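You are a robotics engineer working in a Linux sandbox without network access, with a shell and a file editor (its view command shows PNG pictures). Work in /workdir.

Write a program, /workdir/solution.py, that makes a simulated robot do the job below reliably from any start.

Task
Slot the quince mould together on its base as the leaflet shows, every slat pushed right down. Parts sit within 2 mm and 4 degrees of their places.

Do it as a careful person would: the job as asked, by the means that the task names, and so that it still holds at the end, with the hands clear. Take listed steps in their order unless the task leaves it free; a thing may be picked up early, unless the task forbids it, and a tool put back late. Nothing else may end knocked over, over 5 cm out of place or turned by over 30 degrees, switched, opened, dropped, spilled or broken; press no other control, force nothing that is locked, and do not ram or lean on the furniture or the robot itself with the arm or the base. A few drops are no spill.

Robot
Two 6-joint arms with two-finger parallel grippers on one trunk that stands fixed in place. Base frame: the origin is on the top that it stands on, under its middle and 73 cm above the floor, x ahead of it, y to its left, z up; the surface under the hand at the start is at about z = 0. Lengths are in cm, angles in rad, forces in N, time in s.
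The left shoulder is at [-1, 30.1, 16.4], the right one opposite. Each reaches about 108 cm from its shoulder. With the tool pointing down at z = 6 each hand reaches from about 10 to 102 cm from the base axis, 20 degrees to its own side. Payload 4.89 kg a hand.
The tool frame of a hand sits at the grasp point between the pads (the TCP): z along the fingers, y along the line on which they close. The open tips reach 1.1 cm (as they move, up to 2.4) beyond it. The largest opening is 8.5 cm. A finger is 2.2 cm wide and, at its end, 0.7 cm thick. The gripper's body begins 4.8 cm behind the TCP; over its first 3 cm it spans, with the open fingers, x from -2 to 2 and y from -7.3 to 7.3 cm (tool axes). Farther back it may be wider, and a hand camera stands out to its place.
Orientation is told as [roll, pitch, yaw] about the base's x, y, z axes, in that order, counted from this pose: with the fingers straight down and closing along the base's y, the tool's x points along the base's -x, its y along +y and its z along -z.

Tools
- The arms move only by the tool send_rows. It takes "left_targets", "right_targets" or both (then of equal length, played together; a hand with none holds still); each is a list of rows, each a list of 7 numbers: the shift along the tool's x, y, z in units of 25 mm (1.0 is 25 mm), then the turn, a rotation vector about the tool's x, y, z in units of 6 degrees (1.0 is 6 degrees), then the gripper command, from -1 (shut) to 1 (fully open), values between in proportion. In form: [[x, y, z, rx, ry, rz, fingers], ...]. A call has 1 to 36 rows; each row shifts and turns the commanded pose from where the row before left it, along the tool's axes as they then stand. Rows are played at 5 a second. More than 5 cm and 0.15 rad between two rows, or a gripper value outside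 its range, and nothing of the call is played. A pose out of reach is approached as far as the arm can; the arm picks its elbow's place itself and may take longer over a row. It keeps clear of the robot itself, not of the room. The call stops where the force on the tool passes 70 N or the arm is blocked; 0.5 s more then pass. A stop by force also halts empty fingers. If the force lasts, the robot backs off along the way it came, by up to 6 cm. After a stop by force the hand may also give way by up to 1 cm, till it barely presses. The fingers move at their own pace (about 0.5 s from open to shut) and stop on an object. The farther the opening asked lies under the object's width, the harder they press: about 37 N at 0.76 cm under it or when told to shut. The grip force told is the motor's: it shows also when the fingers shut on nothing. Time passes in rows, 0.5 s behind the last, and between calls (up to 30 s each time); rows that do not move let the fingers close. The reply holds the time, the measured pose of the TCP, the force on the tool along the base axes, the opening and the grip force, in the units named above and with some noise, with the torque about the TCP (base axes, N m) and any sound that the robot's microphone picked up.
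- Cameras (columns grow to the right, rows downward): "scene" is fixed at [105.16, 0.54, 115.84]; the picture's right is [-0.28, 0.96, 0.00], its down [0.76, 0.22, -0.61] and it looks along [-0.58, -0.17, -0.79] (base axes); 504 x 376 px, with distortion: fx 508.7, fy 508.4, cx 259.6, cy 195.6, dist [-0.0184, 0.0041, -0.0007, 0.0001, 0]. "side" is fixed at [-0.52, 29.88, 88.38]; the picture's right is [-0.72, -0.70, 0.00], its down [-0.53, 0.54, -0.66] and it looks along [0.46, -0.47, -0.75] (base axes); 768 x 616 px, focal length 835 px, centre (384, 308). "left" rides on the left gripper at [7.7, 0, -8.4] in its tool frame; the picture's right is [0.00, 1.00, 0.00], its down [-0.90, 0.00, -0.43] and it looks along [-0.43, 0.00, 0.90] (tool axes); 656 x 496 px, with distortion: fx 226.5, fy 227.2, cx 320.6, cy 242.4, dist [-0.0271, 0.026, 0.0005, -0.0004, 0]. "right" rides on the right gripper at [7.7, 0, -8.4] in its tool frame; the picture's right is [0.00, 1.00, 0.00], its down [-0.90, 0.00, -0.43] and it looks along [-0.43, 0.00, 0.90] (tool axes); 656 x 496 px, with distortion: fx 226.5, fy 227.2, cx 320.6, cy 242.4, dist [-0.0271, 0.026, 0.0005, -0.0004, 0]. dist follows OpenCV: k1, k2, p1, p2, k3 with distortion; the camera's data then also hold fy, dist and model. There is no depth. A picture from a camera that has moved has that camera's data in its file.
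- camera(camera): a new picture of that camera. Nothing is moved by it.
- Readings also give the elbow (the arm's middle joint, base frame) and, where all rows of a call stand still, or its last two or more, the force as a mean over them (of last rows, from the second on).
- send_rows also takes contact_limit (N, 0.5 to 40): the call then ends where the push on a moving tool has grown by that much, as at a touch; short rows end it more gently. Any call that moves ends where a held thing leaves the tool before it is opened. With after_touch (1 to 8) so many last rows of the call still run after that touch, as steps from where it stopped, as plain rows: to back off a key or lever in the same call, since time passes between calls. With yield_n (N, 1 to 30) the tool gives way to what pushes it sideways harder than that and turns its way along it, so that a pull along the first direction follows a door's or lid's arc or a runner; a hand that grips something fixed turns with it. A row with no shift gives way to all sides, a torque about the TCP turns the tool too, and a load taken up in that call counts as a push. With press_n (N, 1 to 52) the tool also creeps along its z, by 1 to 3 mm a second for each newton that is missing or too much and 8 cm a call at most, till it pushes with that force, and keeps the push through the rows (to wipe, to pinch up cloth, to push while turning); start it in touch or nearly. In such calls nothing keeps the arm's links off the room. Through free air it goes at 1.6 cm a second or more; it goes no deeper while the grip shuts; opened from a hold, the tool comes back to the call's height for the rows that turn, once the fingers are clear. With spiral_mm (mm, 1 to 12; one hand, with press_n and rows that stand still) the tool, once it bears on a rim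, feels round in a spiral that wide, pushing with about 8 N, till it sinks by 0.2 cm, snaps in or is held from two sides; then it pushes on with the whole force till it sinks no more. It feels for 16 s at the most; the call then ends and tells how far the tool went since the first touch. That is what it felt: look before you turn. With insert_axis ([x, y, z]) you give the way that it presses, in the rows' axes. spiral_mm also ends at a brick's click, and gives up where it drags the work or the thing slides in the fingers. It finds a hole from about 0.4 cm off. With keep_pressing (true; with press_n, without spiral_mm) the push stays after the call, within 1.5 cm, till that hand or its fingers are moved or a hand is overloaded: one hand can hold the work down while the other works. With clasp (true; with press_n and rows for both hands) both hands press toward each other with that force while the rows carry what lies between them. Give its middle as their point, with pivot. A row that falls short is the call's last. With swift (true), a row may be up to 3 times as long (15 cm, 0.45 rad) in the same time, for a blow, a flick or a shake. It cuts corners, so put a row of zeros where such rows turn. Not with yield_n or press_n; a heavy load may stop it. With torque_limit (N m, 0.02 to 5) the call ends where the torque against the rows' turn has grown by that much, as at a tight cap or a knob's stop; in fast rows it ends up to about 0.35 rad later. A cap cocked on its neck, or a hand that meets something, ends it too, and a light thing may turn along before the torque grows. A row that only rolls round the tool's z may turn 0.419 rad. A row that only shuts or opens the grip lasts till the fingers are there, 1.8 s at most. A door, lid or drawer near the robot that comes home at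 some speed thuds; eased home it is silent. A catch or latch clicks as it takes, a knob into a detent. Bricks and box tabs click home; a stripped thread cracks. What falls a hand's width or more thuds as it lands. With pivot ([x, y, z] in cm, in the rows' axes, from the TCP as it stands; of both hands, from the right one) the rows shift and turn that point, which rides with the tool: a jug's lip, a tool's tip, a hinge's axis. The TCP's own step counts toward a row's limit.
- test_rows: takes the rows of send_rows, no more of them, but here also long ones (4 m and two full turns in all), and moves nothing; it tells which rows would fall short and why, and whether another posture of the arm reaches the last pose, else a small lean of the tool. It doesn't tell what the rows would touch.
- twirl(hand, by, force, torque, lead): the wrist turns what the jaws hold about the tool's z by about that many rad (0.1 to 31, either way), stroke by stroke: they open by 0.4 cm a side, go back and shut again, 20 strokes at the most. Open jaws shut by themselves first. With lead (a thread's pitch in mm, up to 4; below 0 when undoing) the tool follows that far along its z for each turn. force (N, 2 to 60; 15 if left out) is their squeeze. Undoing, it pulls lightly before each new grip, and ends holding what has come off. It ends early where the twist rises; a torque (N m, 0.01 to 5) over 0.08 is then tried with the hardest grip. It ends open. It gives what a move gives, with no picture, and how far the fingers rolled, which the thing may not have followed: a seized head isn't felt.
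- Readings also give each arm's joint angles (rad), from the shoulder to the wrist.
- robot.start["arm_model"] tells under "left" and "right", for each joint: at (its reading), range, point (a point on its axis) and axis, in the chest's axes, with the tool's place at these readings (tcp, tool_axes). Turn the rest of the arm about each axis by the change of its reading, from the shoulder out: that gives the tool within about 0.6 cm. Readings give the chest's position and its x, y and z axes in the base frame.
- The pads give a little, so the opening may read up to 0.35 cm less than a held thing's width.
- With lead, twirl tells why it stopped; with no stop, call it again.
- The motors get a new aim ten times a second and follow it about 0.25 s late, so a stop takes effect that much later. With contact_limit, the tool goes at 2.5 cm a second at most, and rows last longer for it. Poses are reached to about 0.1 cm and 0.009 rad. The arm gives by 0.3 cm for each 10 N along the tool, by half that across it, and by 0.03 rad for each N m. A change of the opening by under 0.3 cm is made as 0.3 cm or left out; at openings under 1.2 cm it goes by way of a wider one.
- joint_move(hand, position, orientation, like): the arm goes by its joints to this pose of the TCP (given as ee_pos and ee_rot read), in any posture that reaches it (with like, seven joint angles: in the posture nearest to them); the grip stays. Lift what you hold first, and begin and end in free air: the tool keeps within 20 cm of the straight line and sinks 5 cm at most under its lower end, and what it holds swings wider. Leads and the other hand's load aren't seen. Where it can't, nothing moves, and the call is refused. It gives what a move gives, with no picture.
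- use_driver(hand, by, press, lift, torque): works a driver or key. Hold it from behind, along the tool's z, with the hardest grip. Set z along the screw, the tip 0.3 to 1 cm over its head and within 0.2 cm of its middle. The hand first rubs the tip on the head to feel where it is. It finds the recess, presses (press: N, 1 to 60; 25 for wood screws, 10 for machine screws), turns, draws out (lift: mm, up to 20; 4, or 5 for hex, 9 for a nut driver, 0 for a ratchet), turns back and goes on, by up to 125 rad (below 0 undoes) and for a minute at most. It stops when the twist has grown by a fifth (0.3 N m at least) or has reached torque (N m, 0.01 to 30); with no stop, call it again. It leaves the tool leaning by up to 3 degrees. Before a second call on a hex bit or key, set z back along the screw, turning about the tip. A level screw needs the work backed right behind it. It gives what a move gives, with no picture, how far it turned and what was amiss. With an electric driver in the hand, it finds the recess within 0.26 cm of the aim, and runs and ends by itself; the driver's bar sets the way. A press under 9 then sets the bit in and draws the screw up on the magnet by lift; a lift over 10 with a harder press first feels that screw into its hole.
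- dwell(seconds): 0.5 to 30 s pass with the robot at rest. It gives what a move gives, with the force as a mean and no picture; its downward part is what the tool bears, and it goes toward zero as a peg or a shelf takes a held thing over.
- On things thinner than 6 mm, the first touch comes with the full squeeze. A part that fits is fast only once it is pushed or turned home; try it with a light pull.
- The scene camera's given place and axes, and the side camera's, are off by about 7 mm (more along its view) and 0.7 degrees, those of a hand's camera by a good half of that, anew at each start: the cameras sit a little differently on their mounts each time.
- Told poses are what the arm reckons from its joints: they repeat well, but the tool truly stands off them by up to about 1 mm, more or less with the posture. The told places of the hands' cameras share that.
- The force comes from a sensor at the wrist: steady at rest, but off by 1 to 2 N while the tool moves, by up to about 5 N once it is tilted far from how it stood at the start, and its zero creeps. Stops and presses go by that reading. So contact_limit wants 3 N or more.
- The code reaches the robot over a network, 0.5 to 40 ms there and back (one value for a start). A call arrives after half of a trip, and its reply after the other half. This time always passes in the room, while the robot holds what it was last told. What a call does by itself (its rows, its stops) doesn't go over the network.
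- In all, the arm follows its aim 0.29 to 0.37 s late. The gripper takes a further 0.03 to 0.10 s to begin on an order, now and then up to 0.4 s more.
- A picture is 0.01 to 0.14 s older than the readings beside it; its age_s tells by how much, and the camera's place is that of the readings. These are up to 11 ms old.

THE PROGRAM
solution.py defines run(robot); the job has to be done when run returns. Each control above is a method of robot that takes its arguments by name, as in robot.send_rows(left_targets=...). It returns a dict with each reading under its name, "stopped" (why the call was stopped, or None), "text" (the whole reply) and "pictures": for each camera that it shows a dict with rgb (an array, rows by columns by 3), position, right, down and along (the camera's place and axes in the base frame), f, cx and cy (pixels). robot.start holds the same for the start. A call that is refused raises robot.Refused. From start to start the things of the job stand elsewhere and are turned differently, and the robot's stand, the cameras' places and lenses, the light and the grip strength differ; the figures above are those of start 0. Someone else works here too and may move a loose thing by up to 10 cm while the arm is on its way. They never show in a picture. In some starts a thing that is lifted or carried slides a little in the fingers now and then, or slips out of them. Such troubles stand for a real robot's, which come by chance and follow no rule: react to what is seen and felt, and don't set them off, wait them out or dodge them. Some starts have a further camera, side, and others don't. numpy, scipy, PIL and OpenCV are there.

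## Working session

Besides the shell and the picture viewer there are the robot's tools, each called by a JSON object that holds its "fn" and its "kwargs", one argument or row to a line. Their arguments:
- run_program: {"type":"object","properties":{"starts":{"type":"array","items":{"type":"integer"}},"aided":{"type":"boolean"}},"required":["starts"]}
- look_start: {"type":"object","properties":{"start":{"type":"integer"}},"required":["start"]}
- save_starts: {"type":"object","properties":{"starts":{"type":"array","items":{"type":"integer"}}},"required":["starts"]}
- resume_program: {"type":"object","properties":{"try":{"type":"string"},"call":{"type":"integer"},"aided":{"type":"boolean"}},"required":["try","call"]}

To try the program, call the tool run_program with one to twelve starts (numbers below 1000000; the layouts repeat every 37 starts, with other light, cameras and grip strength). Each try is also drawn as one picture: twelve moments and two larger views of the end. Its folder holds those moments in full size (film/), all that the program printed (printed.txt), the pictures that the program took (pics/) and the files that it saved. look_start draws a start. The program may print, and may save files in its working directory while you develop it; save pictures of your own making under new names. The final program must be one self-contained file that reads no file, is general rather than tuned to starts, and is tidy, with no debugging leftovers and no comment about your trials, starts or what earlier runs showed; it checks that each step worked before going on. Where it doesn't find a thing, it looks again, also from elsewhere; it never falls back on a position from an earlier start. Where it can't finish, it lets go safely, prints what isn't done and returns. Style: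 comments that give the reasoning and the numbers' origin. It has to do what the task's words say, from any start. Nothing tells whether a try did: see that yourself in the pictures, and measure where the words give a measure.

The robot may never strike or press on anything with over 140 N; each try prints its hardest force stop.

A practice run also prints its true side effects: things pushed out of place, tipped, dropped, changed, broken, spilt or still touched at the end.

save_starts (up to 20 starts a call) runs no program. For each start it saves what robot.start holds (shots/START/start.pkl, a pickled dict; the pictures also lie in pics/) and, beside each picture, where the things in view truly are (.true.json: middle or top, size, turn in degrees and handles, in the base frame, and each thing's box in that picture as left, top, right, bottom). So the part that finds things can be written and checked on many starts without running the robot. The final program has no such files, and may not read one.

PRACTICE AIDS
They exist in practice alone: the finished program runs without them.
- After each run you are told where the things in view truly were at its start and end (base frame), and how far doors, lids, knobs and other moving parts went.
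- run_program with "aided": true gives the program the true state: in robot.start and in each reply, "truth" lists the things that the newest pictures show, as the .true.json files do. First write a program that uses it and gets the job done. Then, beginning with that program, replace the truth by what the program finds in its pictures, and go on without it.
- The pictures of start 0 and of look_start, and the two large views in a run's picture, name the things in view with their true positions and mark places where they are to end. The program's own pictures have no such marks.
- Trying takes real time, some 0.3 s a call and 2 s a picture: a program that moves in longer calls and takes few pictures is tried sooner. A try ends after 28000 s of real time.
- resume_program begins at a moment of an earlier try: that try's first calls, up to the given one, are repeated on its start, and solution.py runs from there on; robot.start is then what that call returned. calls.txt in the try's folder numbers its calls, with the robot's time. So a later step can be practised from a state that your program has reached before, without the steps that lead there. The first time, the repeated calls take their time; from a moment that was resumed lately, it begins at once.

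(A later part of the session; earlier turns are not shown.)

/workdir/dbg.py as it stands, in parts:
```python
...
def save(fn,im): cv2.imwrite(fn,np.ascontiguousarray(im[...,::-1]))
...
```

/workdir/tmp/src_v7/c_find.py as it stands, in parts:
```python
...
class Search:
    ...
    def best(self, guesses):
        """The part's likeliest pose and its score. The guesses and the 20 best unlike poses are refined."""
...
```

{"fn": "run_program", "kwargs": {
  "starts": [85,86,87,88,89,90,91,92,93,94,95,96]
}}

```text
start 85: the program ran to its end; ended at 334 s after 221 calls; force stops 0; side effects: none; picture: runs/042_start85/film.png
truly, at the start (base frame, cm): mould base middle [31.3, -8.4, 1.3], turned 103.0 degrees; side rail middle [32.6, 21.2, 3.4], turned 0.0 degrees; middle rail middle [32.6, 16.4, 3.4], turned 0.0 degrees; side rail middle [32.6, 11.6, 3.4], turned 0.0 degrees; end slat middle [32.2, -29.6, 3.1], turned -15.0 degrees; thin slat middle [31.0, -34.3, 3.1], turned -15.0 degrees; thin slat middle [29.8, -38.9, 3.1], turned -15.0 degrees; end slat middle [28.6, -43.6, 3.1], turned -15.0 degrees; mould leaflet middle [55.8, -15.4, 13.3], turned -90.0 degrees; slat holder middle [30.4, -36.6, 0.9], turned -105.0 degrees; rail holder middle [32.6, 16.4, 0.9], turned -90.0 degrees
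truly, at the end (base frame, cm): mould base middle [31.3, -8.3, 1.3], turned 103.0 degrees; side rail middle [36.7, -7.0, 4.5], turned -77.0 degrees; middle rail middle [31.3, -8.3, 4.5], turned -77.0 degrees; side rail middle [25.8, -9.5, 4.5], turned -77.0 degrees; end slat middle [29.2, 0.8, 4.9], turned 12.0 degrees; thin slat middle [30.6, -5.3, 4.9], turned 13.0 degrees; thin slat middle [31.9, -11.3, 4.9], turned 13.0 degrees; end slat middle [33.3, -17.3, 4.9], turned 12.0 degrees; slat holder middle [30.4, -36.6, 0.9], turned -105.0 degrees; mould leaflet middle [55.8, -15.4, 13.3], turned -90.0 degrees

start 86: the program ran to its end; ended at 357 s after 235 calls; force stops 0; side effects: none; picture: runs/042_start86/film.png
truly, at the start (base frame, cm): mould base middle [34.9, -8.6, 1.3], turned 53.0 degrees; side rail middle [37.6, 21.2, 3.4], turned 0.0 degrees; middle rail middle [37.6, 16.4, 3.4], turned 0.0 degrees; side rail middle [37.6, 11.6, 3.4], turned 0.0 degrees; end slat middle [38.6, -28.6, 3.1], turned -2.0 degrees; thin slat middle [38.4, -33.4, 3.1], turned -2.0 degrees; thin slat middle [38.2, -38.2, 3.1], turned -2.0 degrees; end slat middle [38.0, -43.0, 3.1], turned -2.0 degrees; mould leaflet middle [60.5, -10.0, 13.3], turned -90.0 degrees; slat holder middle [38.3, -35.8, 0.9], turned -92.0 degrees; rail holder middle [37.6, 16.4, 0.9], turned -90.0 degrees
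truly, at the end (base frame, cm): mould base middle [34.9, -8.7, 1.3], turned 53.0 degrees; side rail middle [30.4, -5.3, 4.5], turned 53.0 degrees; middle rail middle [34.8, -8.7, 4.5], turned 53.0 degrees; side rail middle [39.3, -12.0, 4.5], turned 53.0 degrees; end slat middle [29.2, -16.2, 4.9], turned -37.0 degrees; thin slat middle [33.0, -11.2, 4.9], turned -37.0 degrees; thin slat middle [36.6, -6.2, 4.9], turned -37.0 degrees; end slat middle [40.4, -1.2, 4.9], turned -37.0 degrees; slat holder middle [38.3, -35.7, 0.9], turned -92.0 degrees

start 87: the program ran to its end; ended at 335 s after 213 calls; force stops 0; side effects: none; picture: runs/042_start87/film.png
truly, at the start (base frame, cm): mould base middle [32.8, -7.8, 1.3], turned -88.0 degrees; side rail middle [32.6, 21.2, 3.4], turned 0.0 degrees; middle rail middle [32.6, 16.4, 3.4], turned 0.0 degrees; side rail middle [32.6, 11.6, 3.4], turned 0.0 degrees; end slat middle [33.9, -29.6, 3.1], turned -7.0 degrees; thin slat middle [33.3, -34.4, 3.1], turned -7.0 degrees; thin slat middle [32.7, -39.1, 3.1], turned -7.0 degrees; end slat middle [32.1, -43.9, 3.1], turned -7.0 degrees; mould leaflet middle [55.5, -10.0, 13.3], turned -90.0 degrees; slat holder middle [33.0, -36.8, 0.9], turned -97.0 degrees; rail holder middle [32.6, 16.4, 0.9], turned -90.0 degrees
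truly, at the end (base frame, cm): mould base middle [32.8, -7.8, 1.3], turned -88.0 degrees; side rail middle [38.4, -7.5, 4.5], turned -88.0 degrees; middle rail middle [32.8, -7.7, 4.5], turned -88.0 degrees; side rail middle [27.2, -7.9, 4.5], turned -88.0 degrees; end slat middle [32.5, 1.6, 4.9], turned 2.0 degrees; thin slat middle [32.7, -4.6, 4.9], turned 2.0 degrees; thin slat middle [32.9, -10.8, 4.9], turned 2.0 degrees; end slat middle [33.2, -17.0, 4.9], turned 2.0 degrees; slat holder middle [33.0, -36.8, 0.9], turned -97.0 degrees

start 88: the program ran to its end; ended at 491 s after 312 calls; force stops 0; side effects: none; picture: runs/042_start88/film.png
truly, at the start (base frame, cm): mould base middle [33.2, -6.5, 1.3], turned -87.0 degrees; side rail middle [32.6, 21.2, 3.4], turned 0.0 degrees; middle rail middle [32.6, 16.4, 3.4], turned 0.0 degrees; side rail middle [32.6, 11.6, 3.4], turned 0.0 degrees; end slat middle [33.0, -30.5, 3.1], turned -18.0 degrees; thin slat middle [31.5, -35.1, 3.1], turned -18.0 degrees; thin slat middle [30.0, -39.7, 3.1], turned -18.0 degrees; end slat middle [28.5, -44.2, 3.1], turned -18.0 degrees; mould leaflet middle [56.3, -11.3, 13.3], turned -91.0 degrees; slat holder middle [30.8, -37.4, 0.9], turned -108.0 degrees; spinner crank middle [105.0, 7.6, 20.9], turned to -0.0 degrees (shut 0.0, open 360.0); rail holder middle [32.6, 16.4, 0.9], turned -90.0 degrees; spinner lid middle [105.0, 3.2, 15.7], turned to -0.0 degrees (shut 0.0, open 100.0)
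truly, at the end (base frame, cm): mould base middle [33.2, -6.5, 1.3], turned -87.0 degrees; side rail middle [38.8, -6.2, 4.5], turned -87.0 degrees; middle rail middle [33.2, -6.4, 4.5], turned -88.0 degrees; side rail middle [27.6, -6.7, 4.5], turned -87.0 degrees; end slat middle [32.8, 2.9, 4.9], turned 2.0 degrees; thin slat middle [33.0, -3.3, 4.9], turned 2.0 degrees; thin slat middle [33.3, -9.5, 4.9], turned 2.0 degrees; end slat middle [33.6, -15.8, 4.9], turned 3.0 degrees; slat holder middle [30.8, -37.4, 0.9], turned -108.0 degrees
truly, parts that move: spinner crank turns from 0 (shut) to 360 (open) degrees: -0 at the start, -0 to -0 on the way, -0 at the end; spinner lid turns from 0 (shut) to 100 (open) degrees: -0 at the start, -0 to -0 on the way, -0 at the end

start 89: the program ran to its end; ended at 330 s after 222 calls; force stops 0; side effects: none; picture: runs/042_start89/film.png
truly, at the start (base frame, cm): mould base middle [30.1, -10.7, 1.3], turned -63.0 degrees; side rail middle [32.6, 21.2, 3.4], turned 0.0 degrees; middle rail middle [32.6, 16.4, 3.4], turned 0.0 degrees; side rail middle [32.6, 11.6, 3.4], turned 0.0 degrees; end slat middle [34.0, -29.8, 3.1], turned 0.0 degrees; thin slat middle [34.0, -34.6, 3.1], turned 0.0 degrees; thin slat middle [34.0, -39.4, 3.1], turned 0.0 degrees; end slat middle [34.0, -44.2, 3.1], turned 0.0 degrees; mould leaflet middle [55.5, -10.0, 13.3], turned -90.0 degrees; rail holder middle [32.6, 16.4, 0.9], turned -90.0 degrees
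truly, at the end (base frame, cm): mould base middle [30.1, -10.7, 1.3], turned -63.0 degrees; side rail middle [35.1, -8.1, 4.5], turned -63.0 degrees; middle rail middle [30.1, -10.6, 4.5], turned -63.0 degrees; side rail middle [25.1, -13.2, 4.5], turned -63.0 degrees; end slat middle [25.9, -2.3, 4.9], turned 27.0 degrees; thin slat middle [28.7, -7.9, 4.9], turned 27.0 degrees; thin slat middle [31.5, -13.4, 4.9], turned 27.0 degrees; end slat middle [34.3, -19.0, 4.9], turned 27.0 degrees; slat holder middle [34.0, -37.1, 0.9], turned -90.0 degrees

start 90: the program ran to its end; ended at 338 s after 231 calls; force stops 0; side effects: none; picture: runs/042_start90/film.png
truly, at the start (base frame, cm): mould base middle [27.3, -10.9, 1.3], turned -81.0 degrees; side rail middle [27.6, 21.2, 3.4], turned 0.0 degrees; middle rail middle [27.6, 16.4, 3.4], turned 0.0 degrees; side rail middle [27.6, 11.6, 3.4], turned 0.0 degrees; end slat middle [30.0, -30.1, 3.1], turned 2.0 degrees; thin slat middle [30.1, -34.9, 3.1], turned 2.0 degrees; thin slat middle [30.3, -39.7, 3.1], turned 2.0 degrees; end slat middle [30.4, -44.5, 3.1], turned 2.0 degrees; mould leaflet middle [50.9, -11.9, 13.3], turned -91.0 degrees; slat holder middle [30.2, -37.3, 0.9], turned -88.0 degrees
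truly, at the end (base frame, cm): mould base middle [27.3, -10.9, 1.3], turned -81.0 degrees; side rail middle [32.9, -9.9, 4.5], turned -81.0 degrees; middle rail middle [27.4, -10.8, 4.5], turned -81.0 degrees; side rail middle [21.8, -11.7, 4.5], turned -81.0 degrees; end slat middle [25.9, -1.6, 4.9], turned 9.0 degrees; thin slat middle [26.8, -7.8, 4.9], turned 9.0 degrees; thin slat middle [27.8, -13.9, 4.9], turned 9.0 degrees; end slat middle [28.8, -20.0, 4.9], turned 10.0 degrees; slat holder middle [30.2, -37.4, 0.9], turned -89.0 degrees

start 91: the program ran to its end; ended at 347 s after 238 calls; force stops 0; side effects: none; picture: runs/042_start91/film.png
truly, at the start (base frame, cm): mould base middle [28.7, -10.4, 1.3], turned -147.0 degrees; side rail middle [32.6, 21.2, 3.4], turned 0.0 degrees; middle rail middle [32.6, 16.4, 3.4], turned 0.0 degrees; side rail middle [32.6, 11.6, 3.4], turned 0.0 degrees; end slat middle [33.9, -28.8, 3.1], turned 0.0 degrees; thin slat middle [33.9, -33.6, 3.1], turned 0.0 degrees; thin slat middle [33.9, -38.4, 3.1], turned 0.0 degrees; end slat middle [33.8, -43.2, 3.1], turned 0.0 degrees; mould leaflet middle [56.0, -11.8, 13.3], turned -90.0 degrees; slat holder middle [33.9, -36.0, 0.9], turned -90.0 degrees; rail holder middle [32.6, 16.4, 0.9], turned -90.0 degrees
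truly, at the end (base frame, cm): mould base middle [28.7, -10.5, 1.3], turned -147.0 degrees; side rail middle [25.6, -5.8, 4.5], turned 33.0 degrees; middle rail middle [28.7, -10.5, 4.5], turned 33.0 degrees; side rail middle [31.7, -15.2, 4.5], turned 33.0 degrees; end slat middle [20.8, -15.6, 4.9], turned -57.0 degrees; thin slat middle [26.1, -12.1, 4.9], turned -57.0 degrees; thin slat middle [31.2, -8.9, 4.9], turned -57.0 degrees; end slat middle [36.4, -5.5, 4.9], turned -57.0 degrees; slat holder middle [33.9, -36.0, 0.9], turned -90.0 degrees

start 92: the program ran to its end; ended at 336 s after 219 calls; force stops 0; side effects: none; picture: runs/042_start92/film.png
truly, at the start (base frame, cm): mould base middle [27.8, -12.0, 1.3], turned -95.0 degrees; side rail middle [27.6, 21.2, 3.4], turned 0.0 degrees; middle rail middle [27.6, 16.4, 3.4], turned 0.0 degrees; side rail middle [27.6, 11.6, 3.4], turned 0.0 degrees; end slat middle [29.0, -29.8, 3.1], turned 0.0 degrees; thin slat middle [29.0, -34.6, 3.1], turned 0.0 degrees; thin slat middle [29.0, -39.4, 3.1], turned 0.0 degrees; end slat middle [29.0, -44.2, 3.1], turned 0.0 degrees; mould leaflet middle [50.5, -10.0, 13.3], turned -90.0 degrees
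truly, at the end (base frame, cm): mould base middle [27.8, -12.1, 1.3], turned -95.0 degrees; side rail middle [22.2, -11.6, 4.5], turned 85.0 degrees; middle rail middle [27.8, -12.1, 4.5], turned 85.0 degrees; side rail middle [33.4, -12.6, 4.5], turned 85.0 degrees; end slat middle [27.0, -21.4, 4.9], turned -5.0 degrees; thin slat middle [27.6, -15.2, 4.9], turned -5.0 degrees; thin slat middle [28.1, -9.1, 4.9], turned -5.0 degrees; end slat middle [28.6, -2.9, 4.9], turned -5.0 degrees; slat holder middle [29.0, -37.0, 0.9], turned -90.0 degrees

start 93: the program ran to its end; ended at 324 s after 215 calls; force stops 0; side effects: none; picture: runs/042_start93/film.png
truly, at the start (base frame, cm): mould base middle [33.9, -9.1, 1.3], turned -95.0 degrees; side rail middle [37.6, 21.2, 3.4], turned 0.0 degrees; middle rail middle [37.6, 16.4, 3.4], turned 0.0 degrees; side rail middle [37.6, 11.6, 3.4], turned 0.0 degrees; end slat middle [40.1, -28.6, 3.1], turned -12.0 degrees; thin slat middle [39.1, -33.3, 3.1], turned -12.0 degrees; thin slat middle [38.0, -38.0, 3.1], turned -12.0 degrees; end slat middle [37.0, -42.7, 3.1], turned -12.0 degrees; slat holder middle [38.5, -35.6, 0.9], turned -102.0 degrees; mould leaflet middle [61.2, -19.4, 13.3], turned -91.0 degrees; rail holder middle [37.6, 16.4, 0.9], turned -90.0 degrees
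truly, at the end (base frame, cm): mould base middle [33.9, -9.1, 1.3], turned -95.0 degrees; side rail middle [28.3, -8.7, 4.5], turned 85.0 degrees; middle rail middle [33.9, -9.2, 4.5], turned 85.0 degrees; side rail middle [39.5, -9.7, 4.5], turned 85.0 degrees; end slat middle [33.2, -18.5, 4.9], turned -5.0 degrees; thin slat middle [33.7, -12.3, 4.9], turned -5.0 degrees; thin slat middle [34.2, -6.1, 4.9], turned -5.0 degrees; end slat middle [34.7, 0.1, 4.9], turned -5.0 degrees; slat holder middle [38.6, -35.6, 0.9], turned -102.0 degrees; mould leaflet middle [61.2, -19.4, 13.3], turned -91.0 degrees

start 94: the program ran to its end; ended at 561 s after 321 calls; force stops 0; side effects: none; picture: runs/042_start94/film.png
truly, at the start (base frame, cm): mould base middle [32.7, -9.7, 1.3], turned -76.0 degrees; side rail middle [30.8, 20.9, 3.4], turned 8.0 degrees; middle rail middle [31.4, 16.2, 3.4], turned 8.0 degrees; side rail middle [32.1, 11.4, 3.4], turned 8.0 degrees; end slat middle [32.9, -30.0, 3.1], turned 0.0 degrees; thin slat middle [32.9, -34.8, 3.1], turned 0.0 degrees; thin slat middle [32.9, -39.6, 3.1], turned 0.0 degrees; end slat middle [32.9, -44.4, 3.1], turned 0.0 degrees; mould leaflet middle [56.3, -5.3, 13.3], turned -89.0 degrees; slat holder middle [32.9, -37.2, 0.9], turned -90.0 degrees; rail holder middle [31.4, 16.2, 0.9], turned -82.0 degrees
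truly, at the end (base frame, cm): mould base middle [32.7, -9.7, 1.3], turned -76.0 degrees; side rail middle [38.1, -8.3, 4.5], turned -76.0 degrees; middle rail middle [32.7, -9.7, 4.5], turned 104.0 degrees; side rail middle [27.2, -11.0, 4.5], turned -76.0 degrees; end slat middle [30.5, -0.6, 4.9], turned 14.0 degrees; thin slat middle [31.9, -6.7, 4.9], turned 14.0 degrees; thin slat middle [33.4, -12.6, 4.9], turned 14.0 degrees; end slat middle [34.8, -18.7, 4.9], turned 14.0 degrees; slat holder middle [32.9, -37.2, 0.9], turned -90.0 degrees

start 95: the program ran to its end; ended at 332 s after 215 calls; force stops 0; side effects: none; picture: runs/042_start95/film.png
truly, at the start (base frame, cm): mould base middle [33.3, -7.3, 1.3], turned -99.0 degrees; side rail middle [32.6, 21.2, 3.4], turned 0.0 degrees; middle rail middle [32.6, 16.4, 3.4], turned 0.0 degrees; side rail middle [32.6, 11.6, 3.4], turned 0.0 degrees; end slat middle [32.5, -28.1, 3.1], turned -3.0 degrees; thin slat middle [32.3, -32.9, 3.1], turned -3.0 degrees; thin slat middle [32.0, -37.7, 3.1], turned -3.0 degrees; end slat middle [31.8, -42.5, 3.1], turned -3.0 degrees; mould leaflet middle [55.5, -10.0, 13.3], turned -90.0 degrees; slat holder middle [32.2, -35.3, 0.9], turned -93.0 degrees; rail holder middle [32.6, 16.4, 0.9], turned -90.0 degrees
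truly, at the end (base frame, cm): mould base middle [33.3, -7.4, 1.3], turned -99.0 degrees; side rail middle [27.7, -6.6, 4.5], turned 81.0 degrees; middle rail middle [33.2, -7.4, 4.5], turned 81.0 degrees; side rail middle [38.7, -8.2, 4.5], turned 81.0 degrees; end slat middle [31.8, -16.6, 4.9], turned -9.0 degrees; thin slat middle [32.8, -10.5, 4.9], turned -8.0 degrees; thin slat middle [33.7, -4.4, 4.9], turned -8.0 degrees; end slat middle [34.6, 1.8, 4.9], turned -8.0 degrees; slat holder middle [32.2, -35.3, 0.9], turned -93.0 degrees

start 96: the program ran to its end; ended at 374 s after 259 calls; force stops 0; side effects: none; picture: runs/042_start96/film.png
truly, at the start (base frame, cm): mould base middle [27.9, -12.3, 1.3], turned -91.0 degrees; side rail middle [27.6, 21.2, 3.4], turned 0.0 degrees; middle rail middle [27.6, 16.4, 3.4], turned 0.0 degrees; side rail middle [27.6, 11.6, 3.4], turned 0.0 degrees; end slat middle [29.0, -29.8, 3.1], turned 0.0 degrees; thin slat middle [29.0, -34.6, 3.1], turned 0.0 degrees; thin slat middle [29.0, -39.4, 3.1], turned 0.0 degrees; end slat middle [29.0, -44.2, 3.1], turned 0.0 degrees; mould leaflet middle [50.5, -10.0, 13.3], turned -90.0 degrees; rail holder middle [27.6, 16.4, 0.9], turned -90.0 degrees; slat holder middle [29.0, -37.0, 0.9], turned -90.0 degrees
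truly, at the end (base frame, cm): mould base middle [27.9, -12.3, 1.3], turned -91.0 degrees; side rail middle [33.5, -12.5, 4.5], turned 89.0 degrees; middle rail middle [27.9, -12.4, 4.5], turned 89.0 degrees; side rail middle [22.3, -12.2, 4.5], turned 89.0 degrees; end slat middle [28.2, -3.1, 4.9], turned -1.0 degrees; thin slat middle [27.9, -9.3, 4.9], turned -1.0 degrees; thin slat middle [27.8, -15.5, 4.9], turned -1.0 degrees; end slat middle [27.7, -21.7, 4.9], turned -1.0 degrees; slat holder middle [29.0, -37.1, 0.9], turned -90.0 degrees
```

```bash
cd /workdir && ls runs/042_start88 runs/042_start88/pics | head -20; cat runs/042_start*/printed.txt | head; cat > tmp/meas.py <<'EOF'
# end poses as told after a run: base x y yaw, then x y yaw of three rails and four slats
import sys,numpy as np
worst=[]
for l in sys.stdin:
    if not l.strip(): continue
    n,*v=l.split(); v=np.array(v,float).reshape(8,3); b,P=v[0],v[1:]
    yaw=np.radians(b[2]); best=None
    for d in np.radians(np.linspace(-.5,.5,21)):  # the told yaw is rounded to a degree
        c,s=np.cos(yaw+d),np.sin(yaw+d); q=(P[:,:2]-b[:2])@np.array([[c,-s],[s,c]])
        want=np.array([(0,min((-5.6,0,5.6),key=lambda y:abs(y-p[1]))) for p in q[:3]]+[(min((-9.3,-3.1,3.1,9.3),key=lambda x:abs(x-p[0])),0) for p in q[3:]])
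        e=np.linalg.norm(q-want,axis=1)
        if best is None or (e**2).sum()<(best**2).sum(): best=e; distinct=len(set(map(tuple,want)))
    ang=np.abs((P[:,2]-b[2]-np.array([0]*3+[90]*4)+90)%180-90)
    print(n,'places',distinct,'off mm',(best*10).round(1),'max deg',ang.max()); worst.append(best.max())
print('worst mm',round(max(worst)*10,1))
EOF
python3 tmp/meas.py <<'EOF'
85 31.3 -8.3 103 36.7 -7.0 -77 31.3 -8.3 -77 25.8 -9.5 -77 29.2 0.8 12 30.6 -5.3 13 31.9 -11.3 13 33.3 -17.3 12
86 34.9 -8.7 53 30.4 -5.3 53 34.8 -8.7 53 39.3 -12.0 53 29.2 -16.2 -37 33.0 -11.2 -37 36.6 -6.2 -37 40.4 -1.2 -37
87 32.8 -7.8 -88 38.4 -7.5 -88 32.8 -7.7 -88 27.2 -7.9 -88 32.5 1.6 2 32.7 -4.6 2 32.9 -10.8 2 33.2 -17.0 2
88 33.2 -6.5 -87 38.8 -6.2 -87 33.2 -6.4 -88 27.6 -6.7 -87 32.8 2.9 2 33.0 -3.3 2 33.3 -9.5 2 33.6 -15.8 3
89 30.1 -10.7 -63 35.1 -8.1 -63 30.1 -10.6 -63 25.1 -13.2 -63 25.9 -2.3 27 28.7 -7.9 27 31.5 -13.4 27 34.3 -19.0 27
90 27.3 -10.9 -81 32.9 -9.9 -81 27.4 -10.8 -81 21.8 -11.7 -81 25.9 -1.6 9 26.8 -7.8 9 27.8 -13.9 9 28.8 -20.0 10
91 28.7 -10.5 -147 25.6 -5.8 33 28.7 -10.5 33 31.7 -15.2 33 20.8 -15.6 -57 26.1 -12.1 -57 31.2 -8.9 -57 36.4 -5.5 -57
92 27.8 -12.1 -95 22.2 -11.6 85 27.8 -12.1 85 33.4 -12.6 85 27.0 -21.4 -5 27.6 -15.2 -5 28.1 -9.1 -5 28.6 -2.9 -5
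93 33.9 -9.1 -95 28.3 -8.7 85 33.9 -9.2 85 39.5 -9.7 85 33.2 -18.5 -5 33.7 -12.3 -5 34.2 -6.1 -5 34.7 0.1 -5
94 32.7 -9.7 -76 38.1 -8.3 -76 32.7 -9.7 104 27.2 -11.0 -76 30.5 -0.6 14 31.9 -6.7 14 33.4 -12.6 14 34.8 -18.7 14
95 33.3 -7.4 -99 27.7 -6.6 81 33.2 -7.4 81 38.7 -8.2 81 31.8 -16.6 -9 32.8 -10.5 -8 33.7 -4.4 -8 34.6 1.8 -8
96 27.9 -12.3 -91 33.5 -12.5 89 27.9 -12.4 89 22.3 -12.2 89 28.2 -3.1 -1 27.9 -9.3 -1 27.8 -15.5 -1 27.7 -21.7 -1
EOF
```

```text
runs/042_start88:
calls.txt
film
film.png
pics
printed.txt
solution.py

runs/042_start88/pics:
000_left.json
000_left.png
000_right.json
000_right.png
000_scene.json
000_scene.png
000_side.json
000_side.png
006_right.json
006_right.png
009_right.json
85 places 7 off mm [0.9 0.  0.5 0.6 0.3 0.9 0.9] max deg 1.0
86 places 7 off mm [0.5 1.  1.  1.4 0.5 1.6 0.8] max deg 0.0
87 places 7 off mm [0.9 1.  1.1 1.1 1.  1.  1.1] max deg 0.0
88 places 7 off mm [0.6 1.  0.4 1.1 1.2 1.  0.1] max deg 1.0
89 places 7 off mm [0.8 1.  0.2 1.  0.3 0.7 0.1] max deg 0.0
90 places 7 off mm [1.4 1.4 0.9 1.3 0.4 0.6 0.9] max deg 1.0
91 places 7 off mm [0.6 0.  0.4 1.  0.8 1.3 1.2] max deg 0.0
92 places 7 off mm [0.3 0.  0.3 0.3 0.7 0.9 0.7] max deg 0.0
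93 places 7 off mm [0.7 1.  1.4 1.5 1.2 1.  0.7] max deg 0.0
94 places 7 off mm [1.  0.  0.6 0.6 0.7 1.2 0.9] max deg 0.0
95 places 7 off mm [0.7 1.  1.4 1.2 0.5 0.9 0.8] max deg 1.0
96 places 7 off mm [0.5 1.  0.5 1.1 1.3 1.  1.1] max deg 0.0
worst mm 1.6
```

View /workdir/runs/042_start94/film.png

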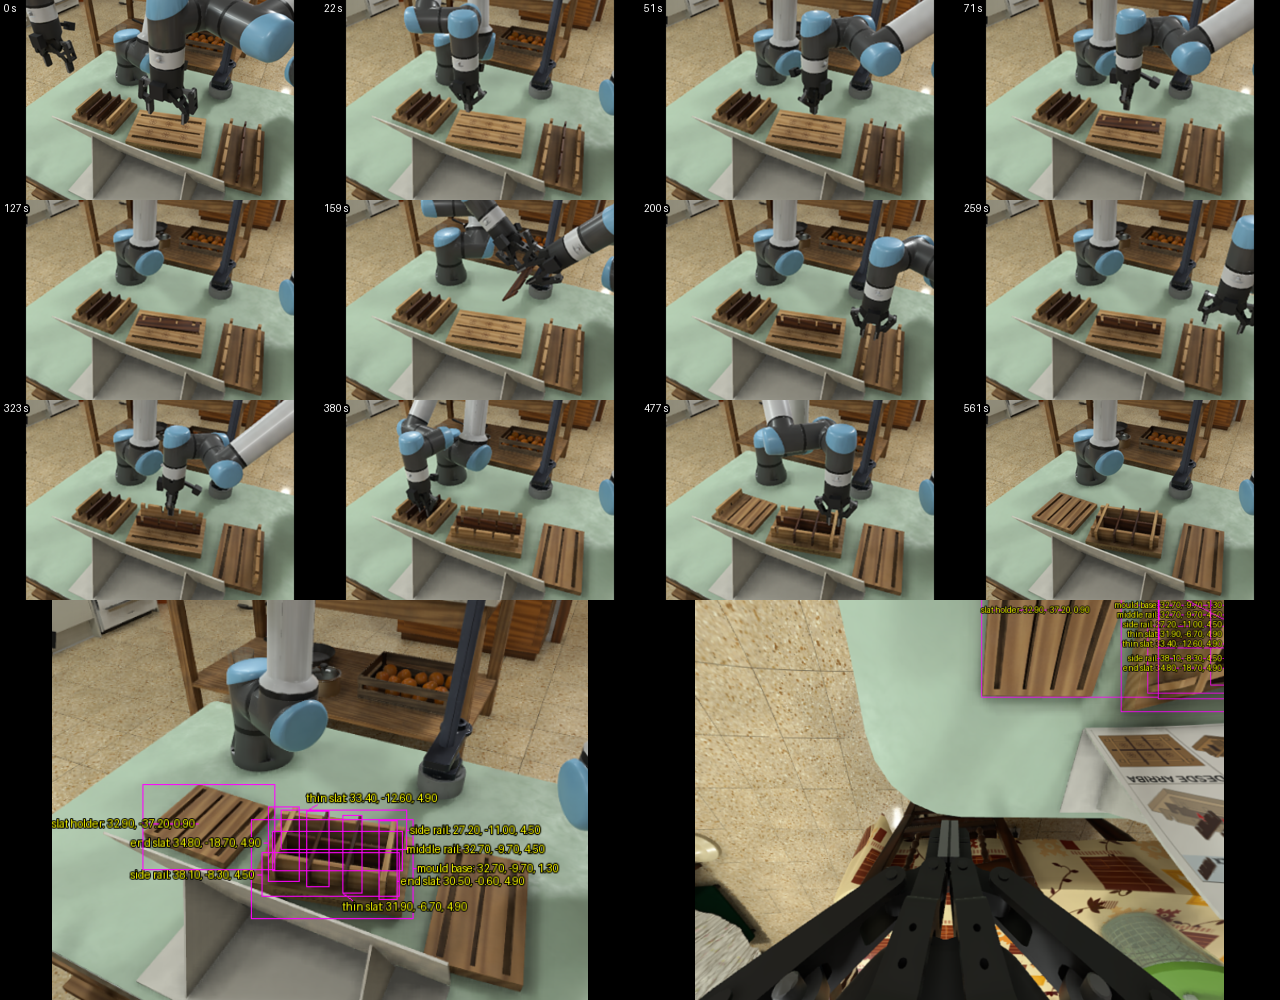

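```bash
cd /workdir && python3 - <<'EOF'
import cv2,numpy as np
a=[cv2.imread(f'runs/042_start{s}/film.png')[:600] for s in (88,96)]
cv2.imwrite('tmp/a.png',np.vstack(a))
EOF
head -5 runs/042_start88/calls.txt; for s in 85 86 87 88 89 90 91 92 93 94 95 96; do echo $s $(grep -c camera runs/042_start$s/calls.txt) $(grep -c test_rows runs/042_start$s/calls.txt); done | tr '\n' ';'
```

```text
1 4.2 s send_rows
2 6.4 s send_rows
3 6.4 s test_rows
4 11.0 s send_rows
5 11.1 s camera
85 64 24;86 70 24;87 61 24;88 93 45;89 66 24;90 70 24;91 73 24;92 64 24;93 62 24;94 92 48;95 62 24;96 80 25;
```

View /workdir/tmp/a.png

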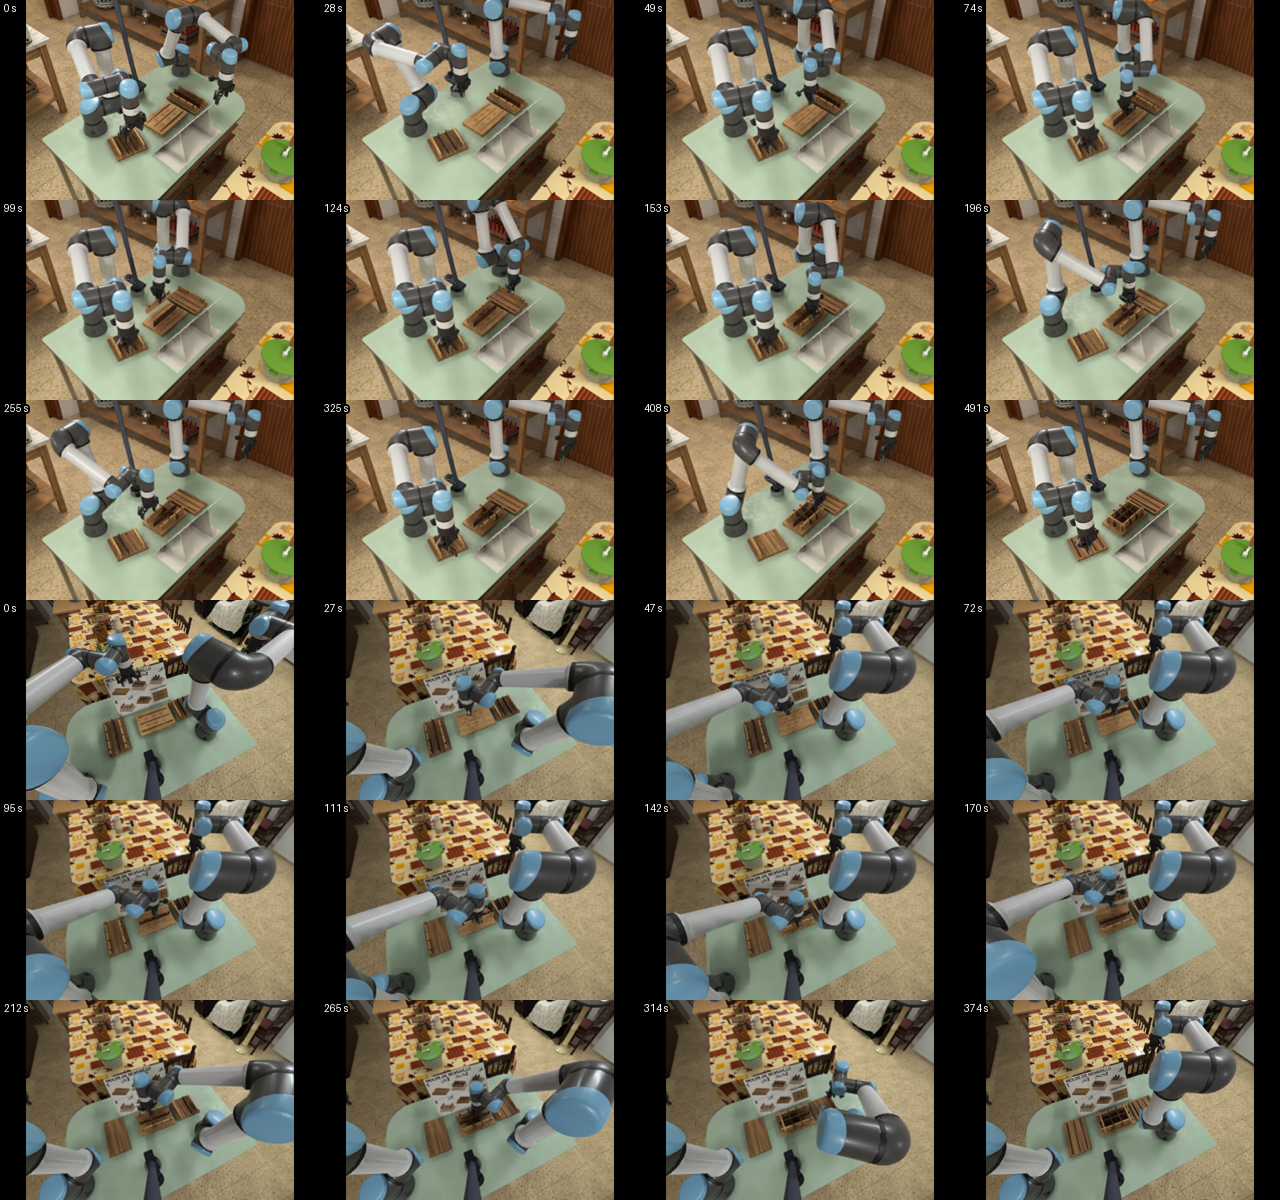

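```bash
cd /workdir && cat > tmp/seq.py <<'EOF'
# compress calls.txt: t=test_rows, s=send_rows, c=camera; list the rounds of search views
import sys,re
for run in sys.argv[1:]:
    L=[l.split() for l in open(f'/workdir/runs/{run}/calls.txt')]
    s=''.join(l[3][0] for l in L)
    print(run,'tests',s.count('t'),'rounds at',[(int(L[m.start()][0]),float(L[m.start()][1])) for m in re.finditer(r'(t+s+c){4,}',s)])
EOF
python3 tmp/seq.py $(cd runs; ls -d 042_*); ls runs/042_start88/pics | grep png | tr '\n' ' '
```

```text
042_start85 tests 24 rounds at [(203, 304.3)]
042_start86 tests 24 rounds at [(217, 326.4)]
042_start87 tests 24 rounds at [(195, 304.4)]
042_start88 tests 45 rounds at [(158, 218.1), (183, 270.1), (215, 324.9), (294, 460.3)]
042_start89 tests 24 rounds at [(204, 300.5)]
042_start90 tests 24 rounds at [(213, 310.7)]
042_start91 tests 24 rounds at [(220, 320.4)]
042_start92 tests 24 rounds at [(201, 307.5)]
042_start93 tests 24 rounds at [(197, 294.0)]
042_start94 tests 48 rounds at [(44, 73.0), (114, 211.6), (139, 274.5), (303, 528.2)]
042_start95 tests 24 rounds at [(197, 300.9)]
042_start96 tests 25 rounds at [(241, 346.2)]
000_left.png 000_right.png 000_scene.png 000_side.png 006_right.png 009_right.png 011_right.png 014_right.png 016_right.png 020_right.png 026_left.png 028_left.png 031_left.png 033_left.png 036_left.png 039_left.png 043_left.png 047_left.png 049_left.png 054_left.png 056_left.png 069_left.png 073_left.png 076_left.png 079_left.png 084_left.png 086_left.png 088_left.png 090_left.png 093_left.png 106_left.png 109_left.png 113_left.png 115_left.png 120_left.png 122_left.png 126_left.png 128_left.png 131_left.png 133_left.png 135_left.png 148_left.png 153_right.png 156_right.png 158_right.png 163_right.png 165_right.png 169_right.png 177_right.png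 180_right.png 182_right.png 190_right.png 193_right.png 196_right.png 199_right.png 203_right.png 206_right.png 210_right.png 218_left.png 221_left.png 224_left.png 228_left.png 231_left.png 234_left.png 239_right.png 242_right.png 244_right.png 246_right.png 253_left.png 256_left.png 259_left.png 262_left.png 266_left.png 269_left.png 273_right.png 277_right.png 279_right.png 281_right.png 285_right.png 292_right.png 295_right.png 297_right.png 301_right.png 303_right.png 308_right.png 314_right.png 317_right.png 320_right.png 324_right.png 326_right.png 330_right.png 338_left.png 341_left.png 344_left.png 347_left.png 350_left.png 354_left.png 
```

```bash
cd /workdir && md5sum solution.py tmp/final_v7.py && wc -l solution.py && ls runs | tail -20 && ls runs/042_start88 && cat runs/042_start88/printed.txt | head -30 && ls runs/042_start88/pics | wc -l && cat tmp/seq.py
```

```text
0fa62b6bae4ad667f240c9c4d23e6fc4  solution.py
0fa62b6bae4ad667f240c9c4d23e6fc4  tmp/final_v7.py
1785 solution.py
040_start73
040_start78
040_start81
040_start84
041_start74
041_start76
041_start79
041_start81
042_start85
042_start86
042_start87
042_start88
042_start89
042_start90
042_start91
042_start92
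042_start93
042_start94
042_start95
042_start96
calls.txt
film
film.png
pics
printed.txt
solution.py
194
# compress calls.txt: t=test_rows, s=send_rows, c=camera; list the rounds of search views
import sys,re
for run in sys.argv[1:]:
    L=[l.split() for l in open(f'/workdir/runs/{run}/calls.txt')]
    s=''.join(l[3][0] for l in L)
    print(run,'tests',s.count('t'),'rounds at',[(int(L[m.start()][0]),float(L[m.start()][1])) for m in re.finditer(r'(t+s+c){4,}',s)])
```

```bash
cd /workdir && sed -n 165,275p runs/042_start88/calls.txt | cut -c1-150
```

```text
165 225.2 s send_rows
166 225.2 s camera
167 225.3 s test_rows
168 228.7 s send_rows
169 228.7 s camera
170 228.7 s test_rows
171 230.9 s send_rows
172 230.9 s camera
173 230.9 s test_rows
174 234.2 s send_rows
175 234.2 s camera
176 254.8 s test_rows
177 257.6 s send_rows
178 257.7 s camera
179 262.5 s send_rows
180 263.9 s send_rows
181 266.0 s send_rows
182 270.0 s send_rows
183 270.1 s test_rows
184 276.3 s send_rows
185 276.3 s camera
186 276.3 s test_rows
187 279.7 s send_rows
188 279.7 s camera
189 279.8 s test_rows
190 282.2 s send_rows
191 282.2 s camera
192 282.2 s test_rows
193 285.4 s send_rows
194 285.4 s camera
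195 285.5 s test_rows
196 287.9 s send_rows
197 287.9 s camera
198 287.9 s test_rows
199 291.1 s send_rows
200 291.1 s camera
201 299.7 s send_rows
202 299.7 s test_rows
203 304.7 s send_rows
204 304.7 s camera
205 306.9 s send_rows
206 310.5 s send_rows
207 310.5 s camera
208 312.9 s send_rows
209 312.9 s camera
210 314.3 s send_rows
211 314.3 s camera
212 317.7 s send_rows
213 319.7 s send_rows
214 324.9 s send_rows
215 324.9 s test_rows
216 331.1 s send_rows
217 331.2 s camera
218 331.2 s test_rows
219 334.6 s send_rows
220 334.6 s camera
221 334.7 s test_rows
222 337.1 s send_rows
223 337.1 s camera
224 337.1 s test_rows
225 340.5 s send_rows
226 340.5 s camera
227 340.6 s test_rows
228 342.7 s send_rows
229 342.8 s camera
230 342.8 s test_rows
231 346.0 s send_rows
232 346.0 s camera
233 354.6 s send_rows
234 354.6 s test_rows
235 359.0 s send_rows
236 359.0 s camera
237 360.9 s send_rows
238 364.9 s send_rows
239 364.9 s camera
240 367.3 s send_rows
241 367.3 s camera
242 368.6 s send_rows
243 368.6 s camera
244 373.6 s send_rows
245 374.9 s send_rows
246 376.7 s send_rows
247 376.7 s camera
248 379.1 s send_rows
249 385.7 s send_rows
250 387.7 s send_rows
251 387.7 s test_rows
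252 390.3 s send_rows
253 390.3 s camera
254 391.2 s send_rows
255 394.8 s send_rows
256 394.8 s camera
257 396.6 s send_rows
258 396.6 s camera
259 398.3 s send_rows
260 398.3 s test_rows
261 401.7 s send_rows
262 401.7 s camera
263 403.1 s send_rows
264 403.1 s camera
265 408.0 s send_rows
266 409.4 s send_rows
267 411.0 s send_rows
268 411.0 s camera
269 413.4 s send_rows
270 420.0 s send_rows
271 421.2 s send_rows
272 421.2 s test_rows
273 425.0 s send_rows
274 425.0 s camera
275 425.9 s send_rows
```

```bash
cd /workdir && ls runs/042_start88/pics | grep png | tr '\n' ' '; echo; ls runs/042_start88/film; sed -n 135,165p runs/042_start88/calls.txt | tr '\n' ';'; echo; python3 tmp/seq.py 042_start88 042_start96 042_start94
```

```text
000_left.png 000_right.png 000_scene.png 000_side.png 006_right.png 009_right.png 011_right.png 014_right.png 016_right.png 020_right.png 026_left.png 028_left.png 031_left.png 033_left.png 036_left.png 039_left.png 043_left.png 047_left.png 049_left.png 054_left.png 056_left.png 069_left.png 073_left.png 076_left.png 079_left.png 084_left.png 086_left.png 088_left.png 090_left.png 093_left.png 106_left.png 109_left.png 113_left.png 115_left.png 120_left.png 122_left.png 126_left.png 128_left.png 131_left.png 133_left.png 135_left.png 148_left.png 153_right.png 156_right.png 158_right.png 163_right.png 165_right.png 169_right.png 177_right.png 180_right.png 182_right.png 190_right.png 193_right.png 196_right.png 199_right.png 203_right.png 206_right.png 210_right.png 218_left.png 221_left.png 224_left.png 228_left.png 231_left.png 234_left.png 239_right.png 242_right.png 244_right.png 246_right.png 253_left.png 256_left.png 259_left.png 262_left.png 266_left.png 269_left.png 273_right.png 277_right.png 279_right.png 281_right.png 285_right.png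 292_right.png 295_right.png 297_right.png 301_right.png 303_right.png 308_right.png 314_right.png 317_right.png 320_right.png 324_right.png 326_right.png 330_right.png 338_left.png 341_left.png 344_left.png 347_left.png 350_left.png 354_left.png 
00_0s.png
01_28s.png
02_49s.png
03_74s.png
04_99s.png
05_124s.png
06_153s.png
07_196s.png
08_255s.png
09_325s.png
10_408s.png
11_491s.png
135 183.7 s send_rows;136 183.7 s camera;137 185.1 s send_rows;138 185.1 s camera;139 190.2 s send_rows;140 191.6 s send_rows;141 193.2 s send_rows;142 193.2 s camera;143 195.7 s send_rows;144 202.4 s send_rows;145 203.6 s send_rows;146 203.6 s test_rows;147 207.0 s send_rows;148 207.0 s camera;149 207.8 s send_rows;150 211.4 s send_rows;151 211.4 s camera;152 213.0 s send_rows;153 213.0 s camera;154 214.6 s send_rows;155 214.6 s test_rows;156 216.1 s send_rows;157 218.1 s send_rows;158 218.1 s test_rows;159 219.7 s send_rows;160 219.7 s camera;161 219.8 s test_rows;162 222.9 s send_rows;163 223.0 s camera;164 223.0 s test_rows;165 225.2 s send_rows;
042_start88 tests 45 rounds at [(158, 218.1), (183, 270.1), (215, 324.9), (294, 460.3)]
042_start96 tests 25 rounds at [(241, 346.2)]
042_start94 tests 48 rounds at [(44, 73.0), (114, 211.6), (139, 274.5), (303, 528.2)]
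```

View /workdir/runs/042_start88/film.png

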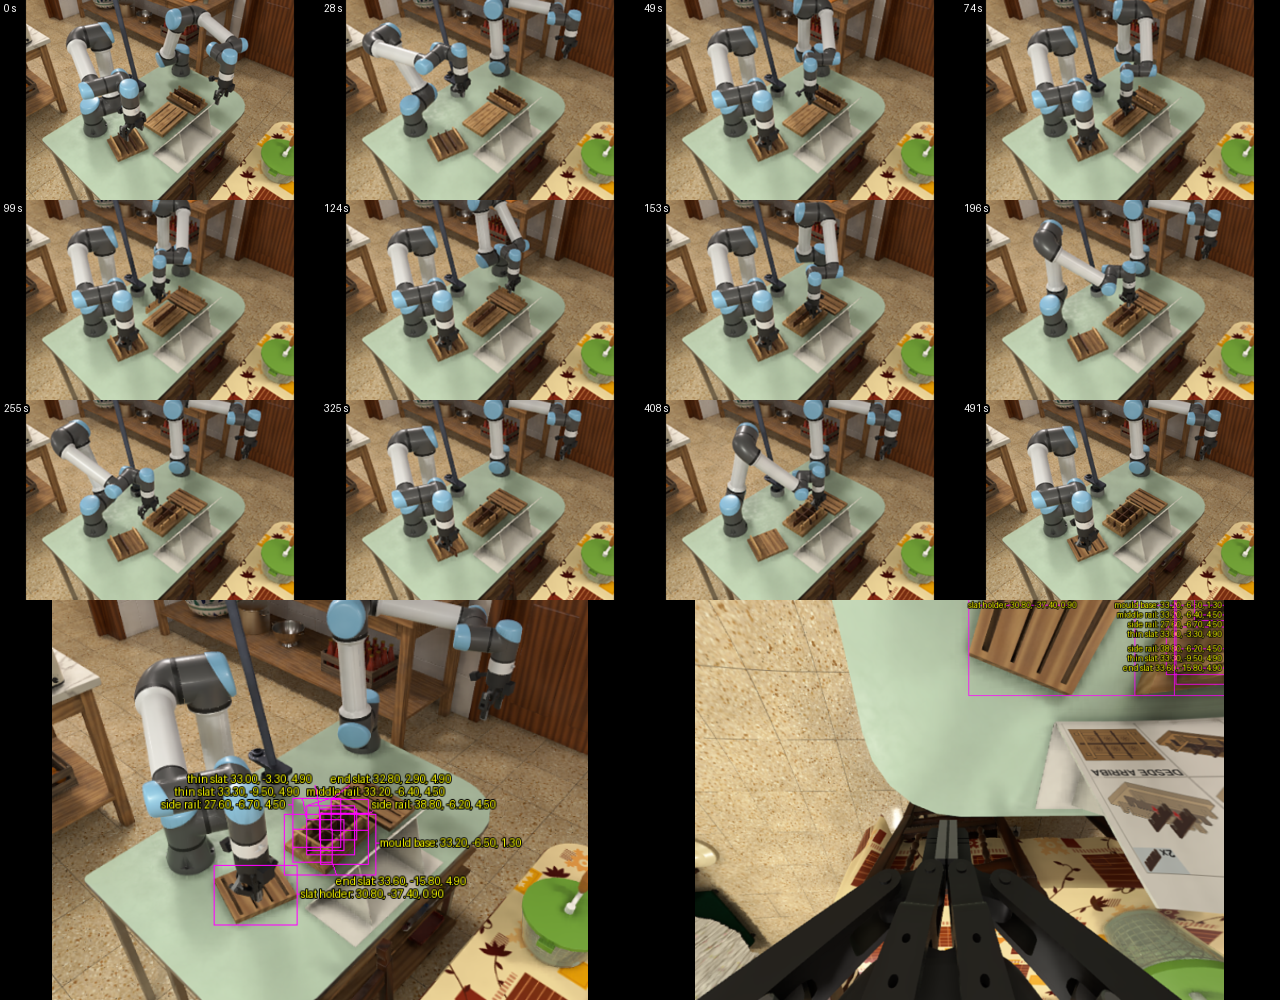

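```bash
cd /workdir && python3 - <<'E'
from PIL import Image, ImageDraw
names=['177_right','180_right','182_right','190_right','193_right','196_right','199_right','203_right','206_right','210_right','239_right','242_right']
W,H=437,330
im=Image.new('RGB',(W*4,H*3))
for i,n in enumerate(names):
    p=Image.open(f'runs/042_start88/pics/{n}.png').resize((W,H))
    ImageDraw.Draw(p).text((4,4),n,fill=(255,255,0))
    im.paste(p,((i%4)*W,(i//4)*H))
im.save('tmp/m88.png')
E
ls runs/042_start88/pics | grep json | head -3; cat runs/042_start88/pics/177_right.json | head -40
```

```text
000_left.json
000_right.json
000_scene.json
{"position": [24.87, -37.94, 18.12], "right": [0.3169, 0.9484, -0.0007], "down": [0.8553, -0.2854, 0.4325], "along": [0.41, -0.1376, -0.9016], "f": 226.5, "cx": 320.6, "cy": 242.4, "fy": 227.2, "dist": [-0.0271, 0.026, 0.0005, -0.0004, 0], "model": "radial", "age_s": 0.052}
```

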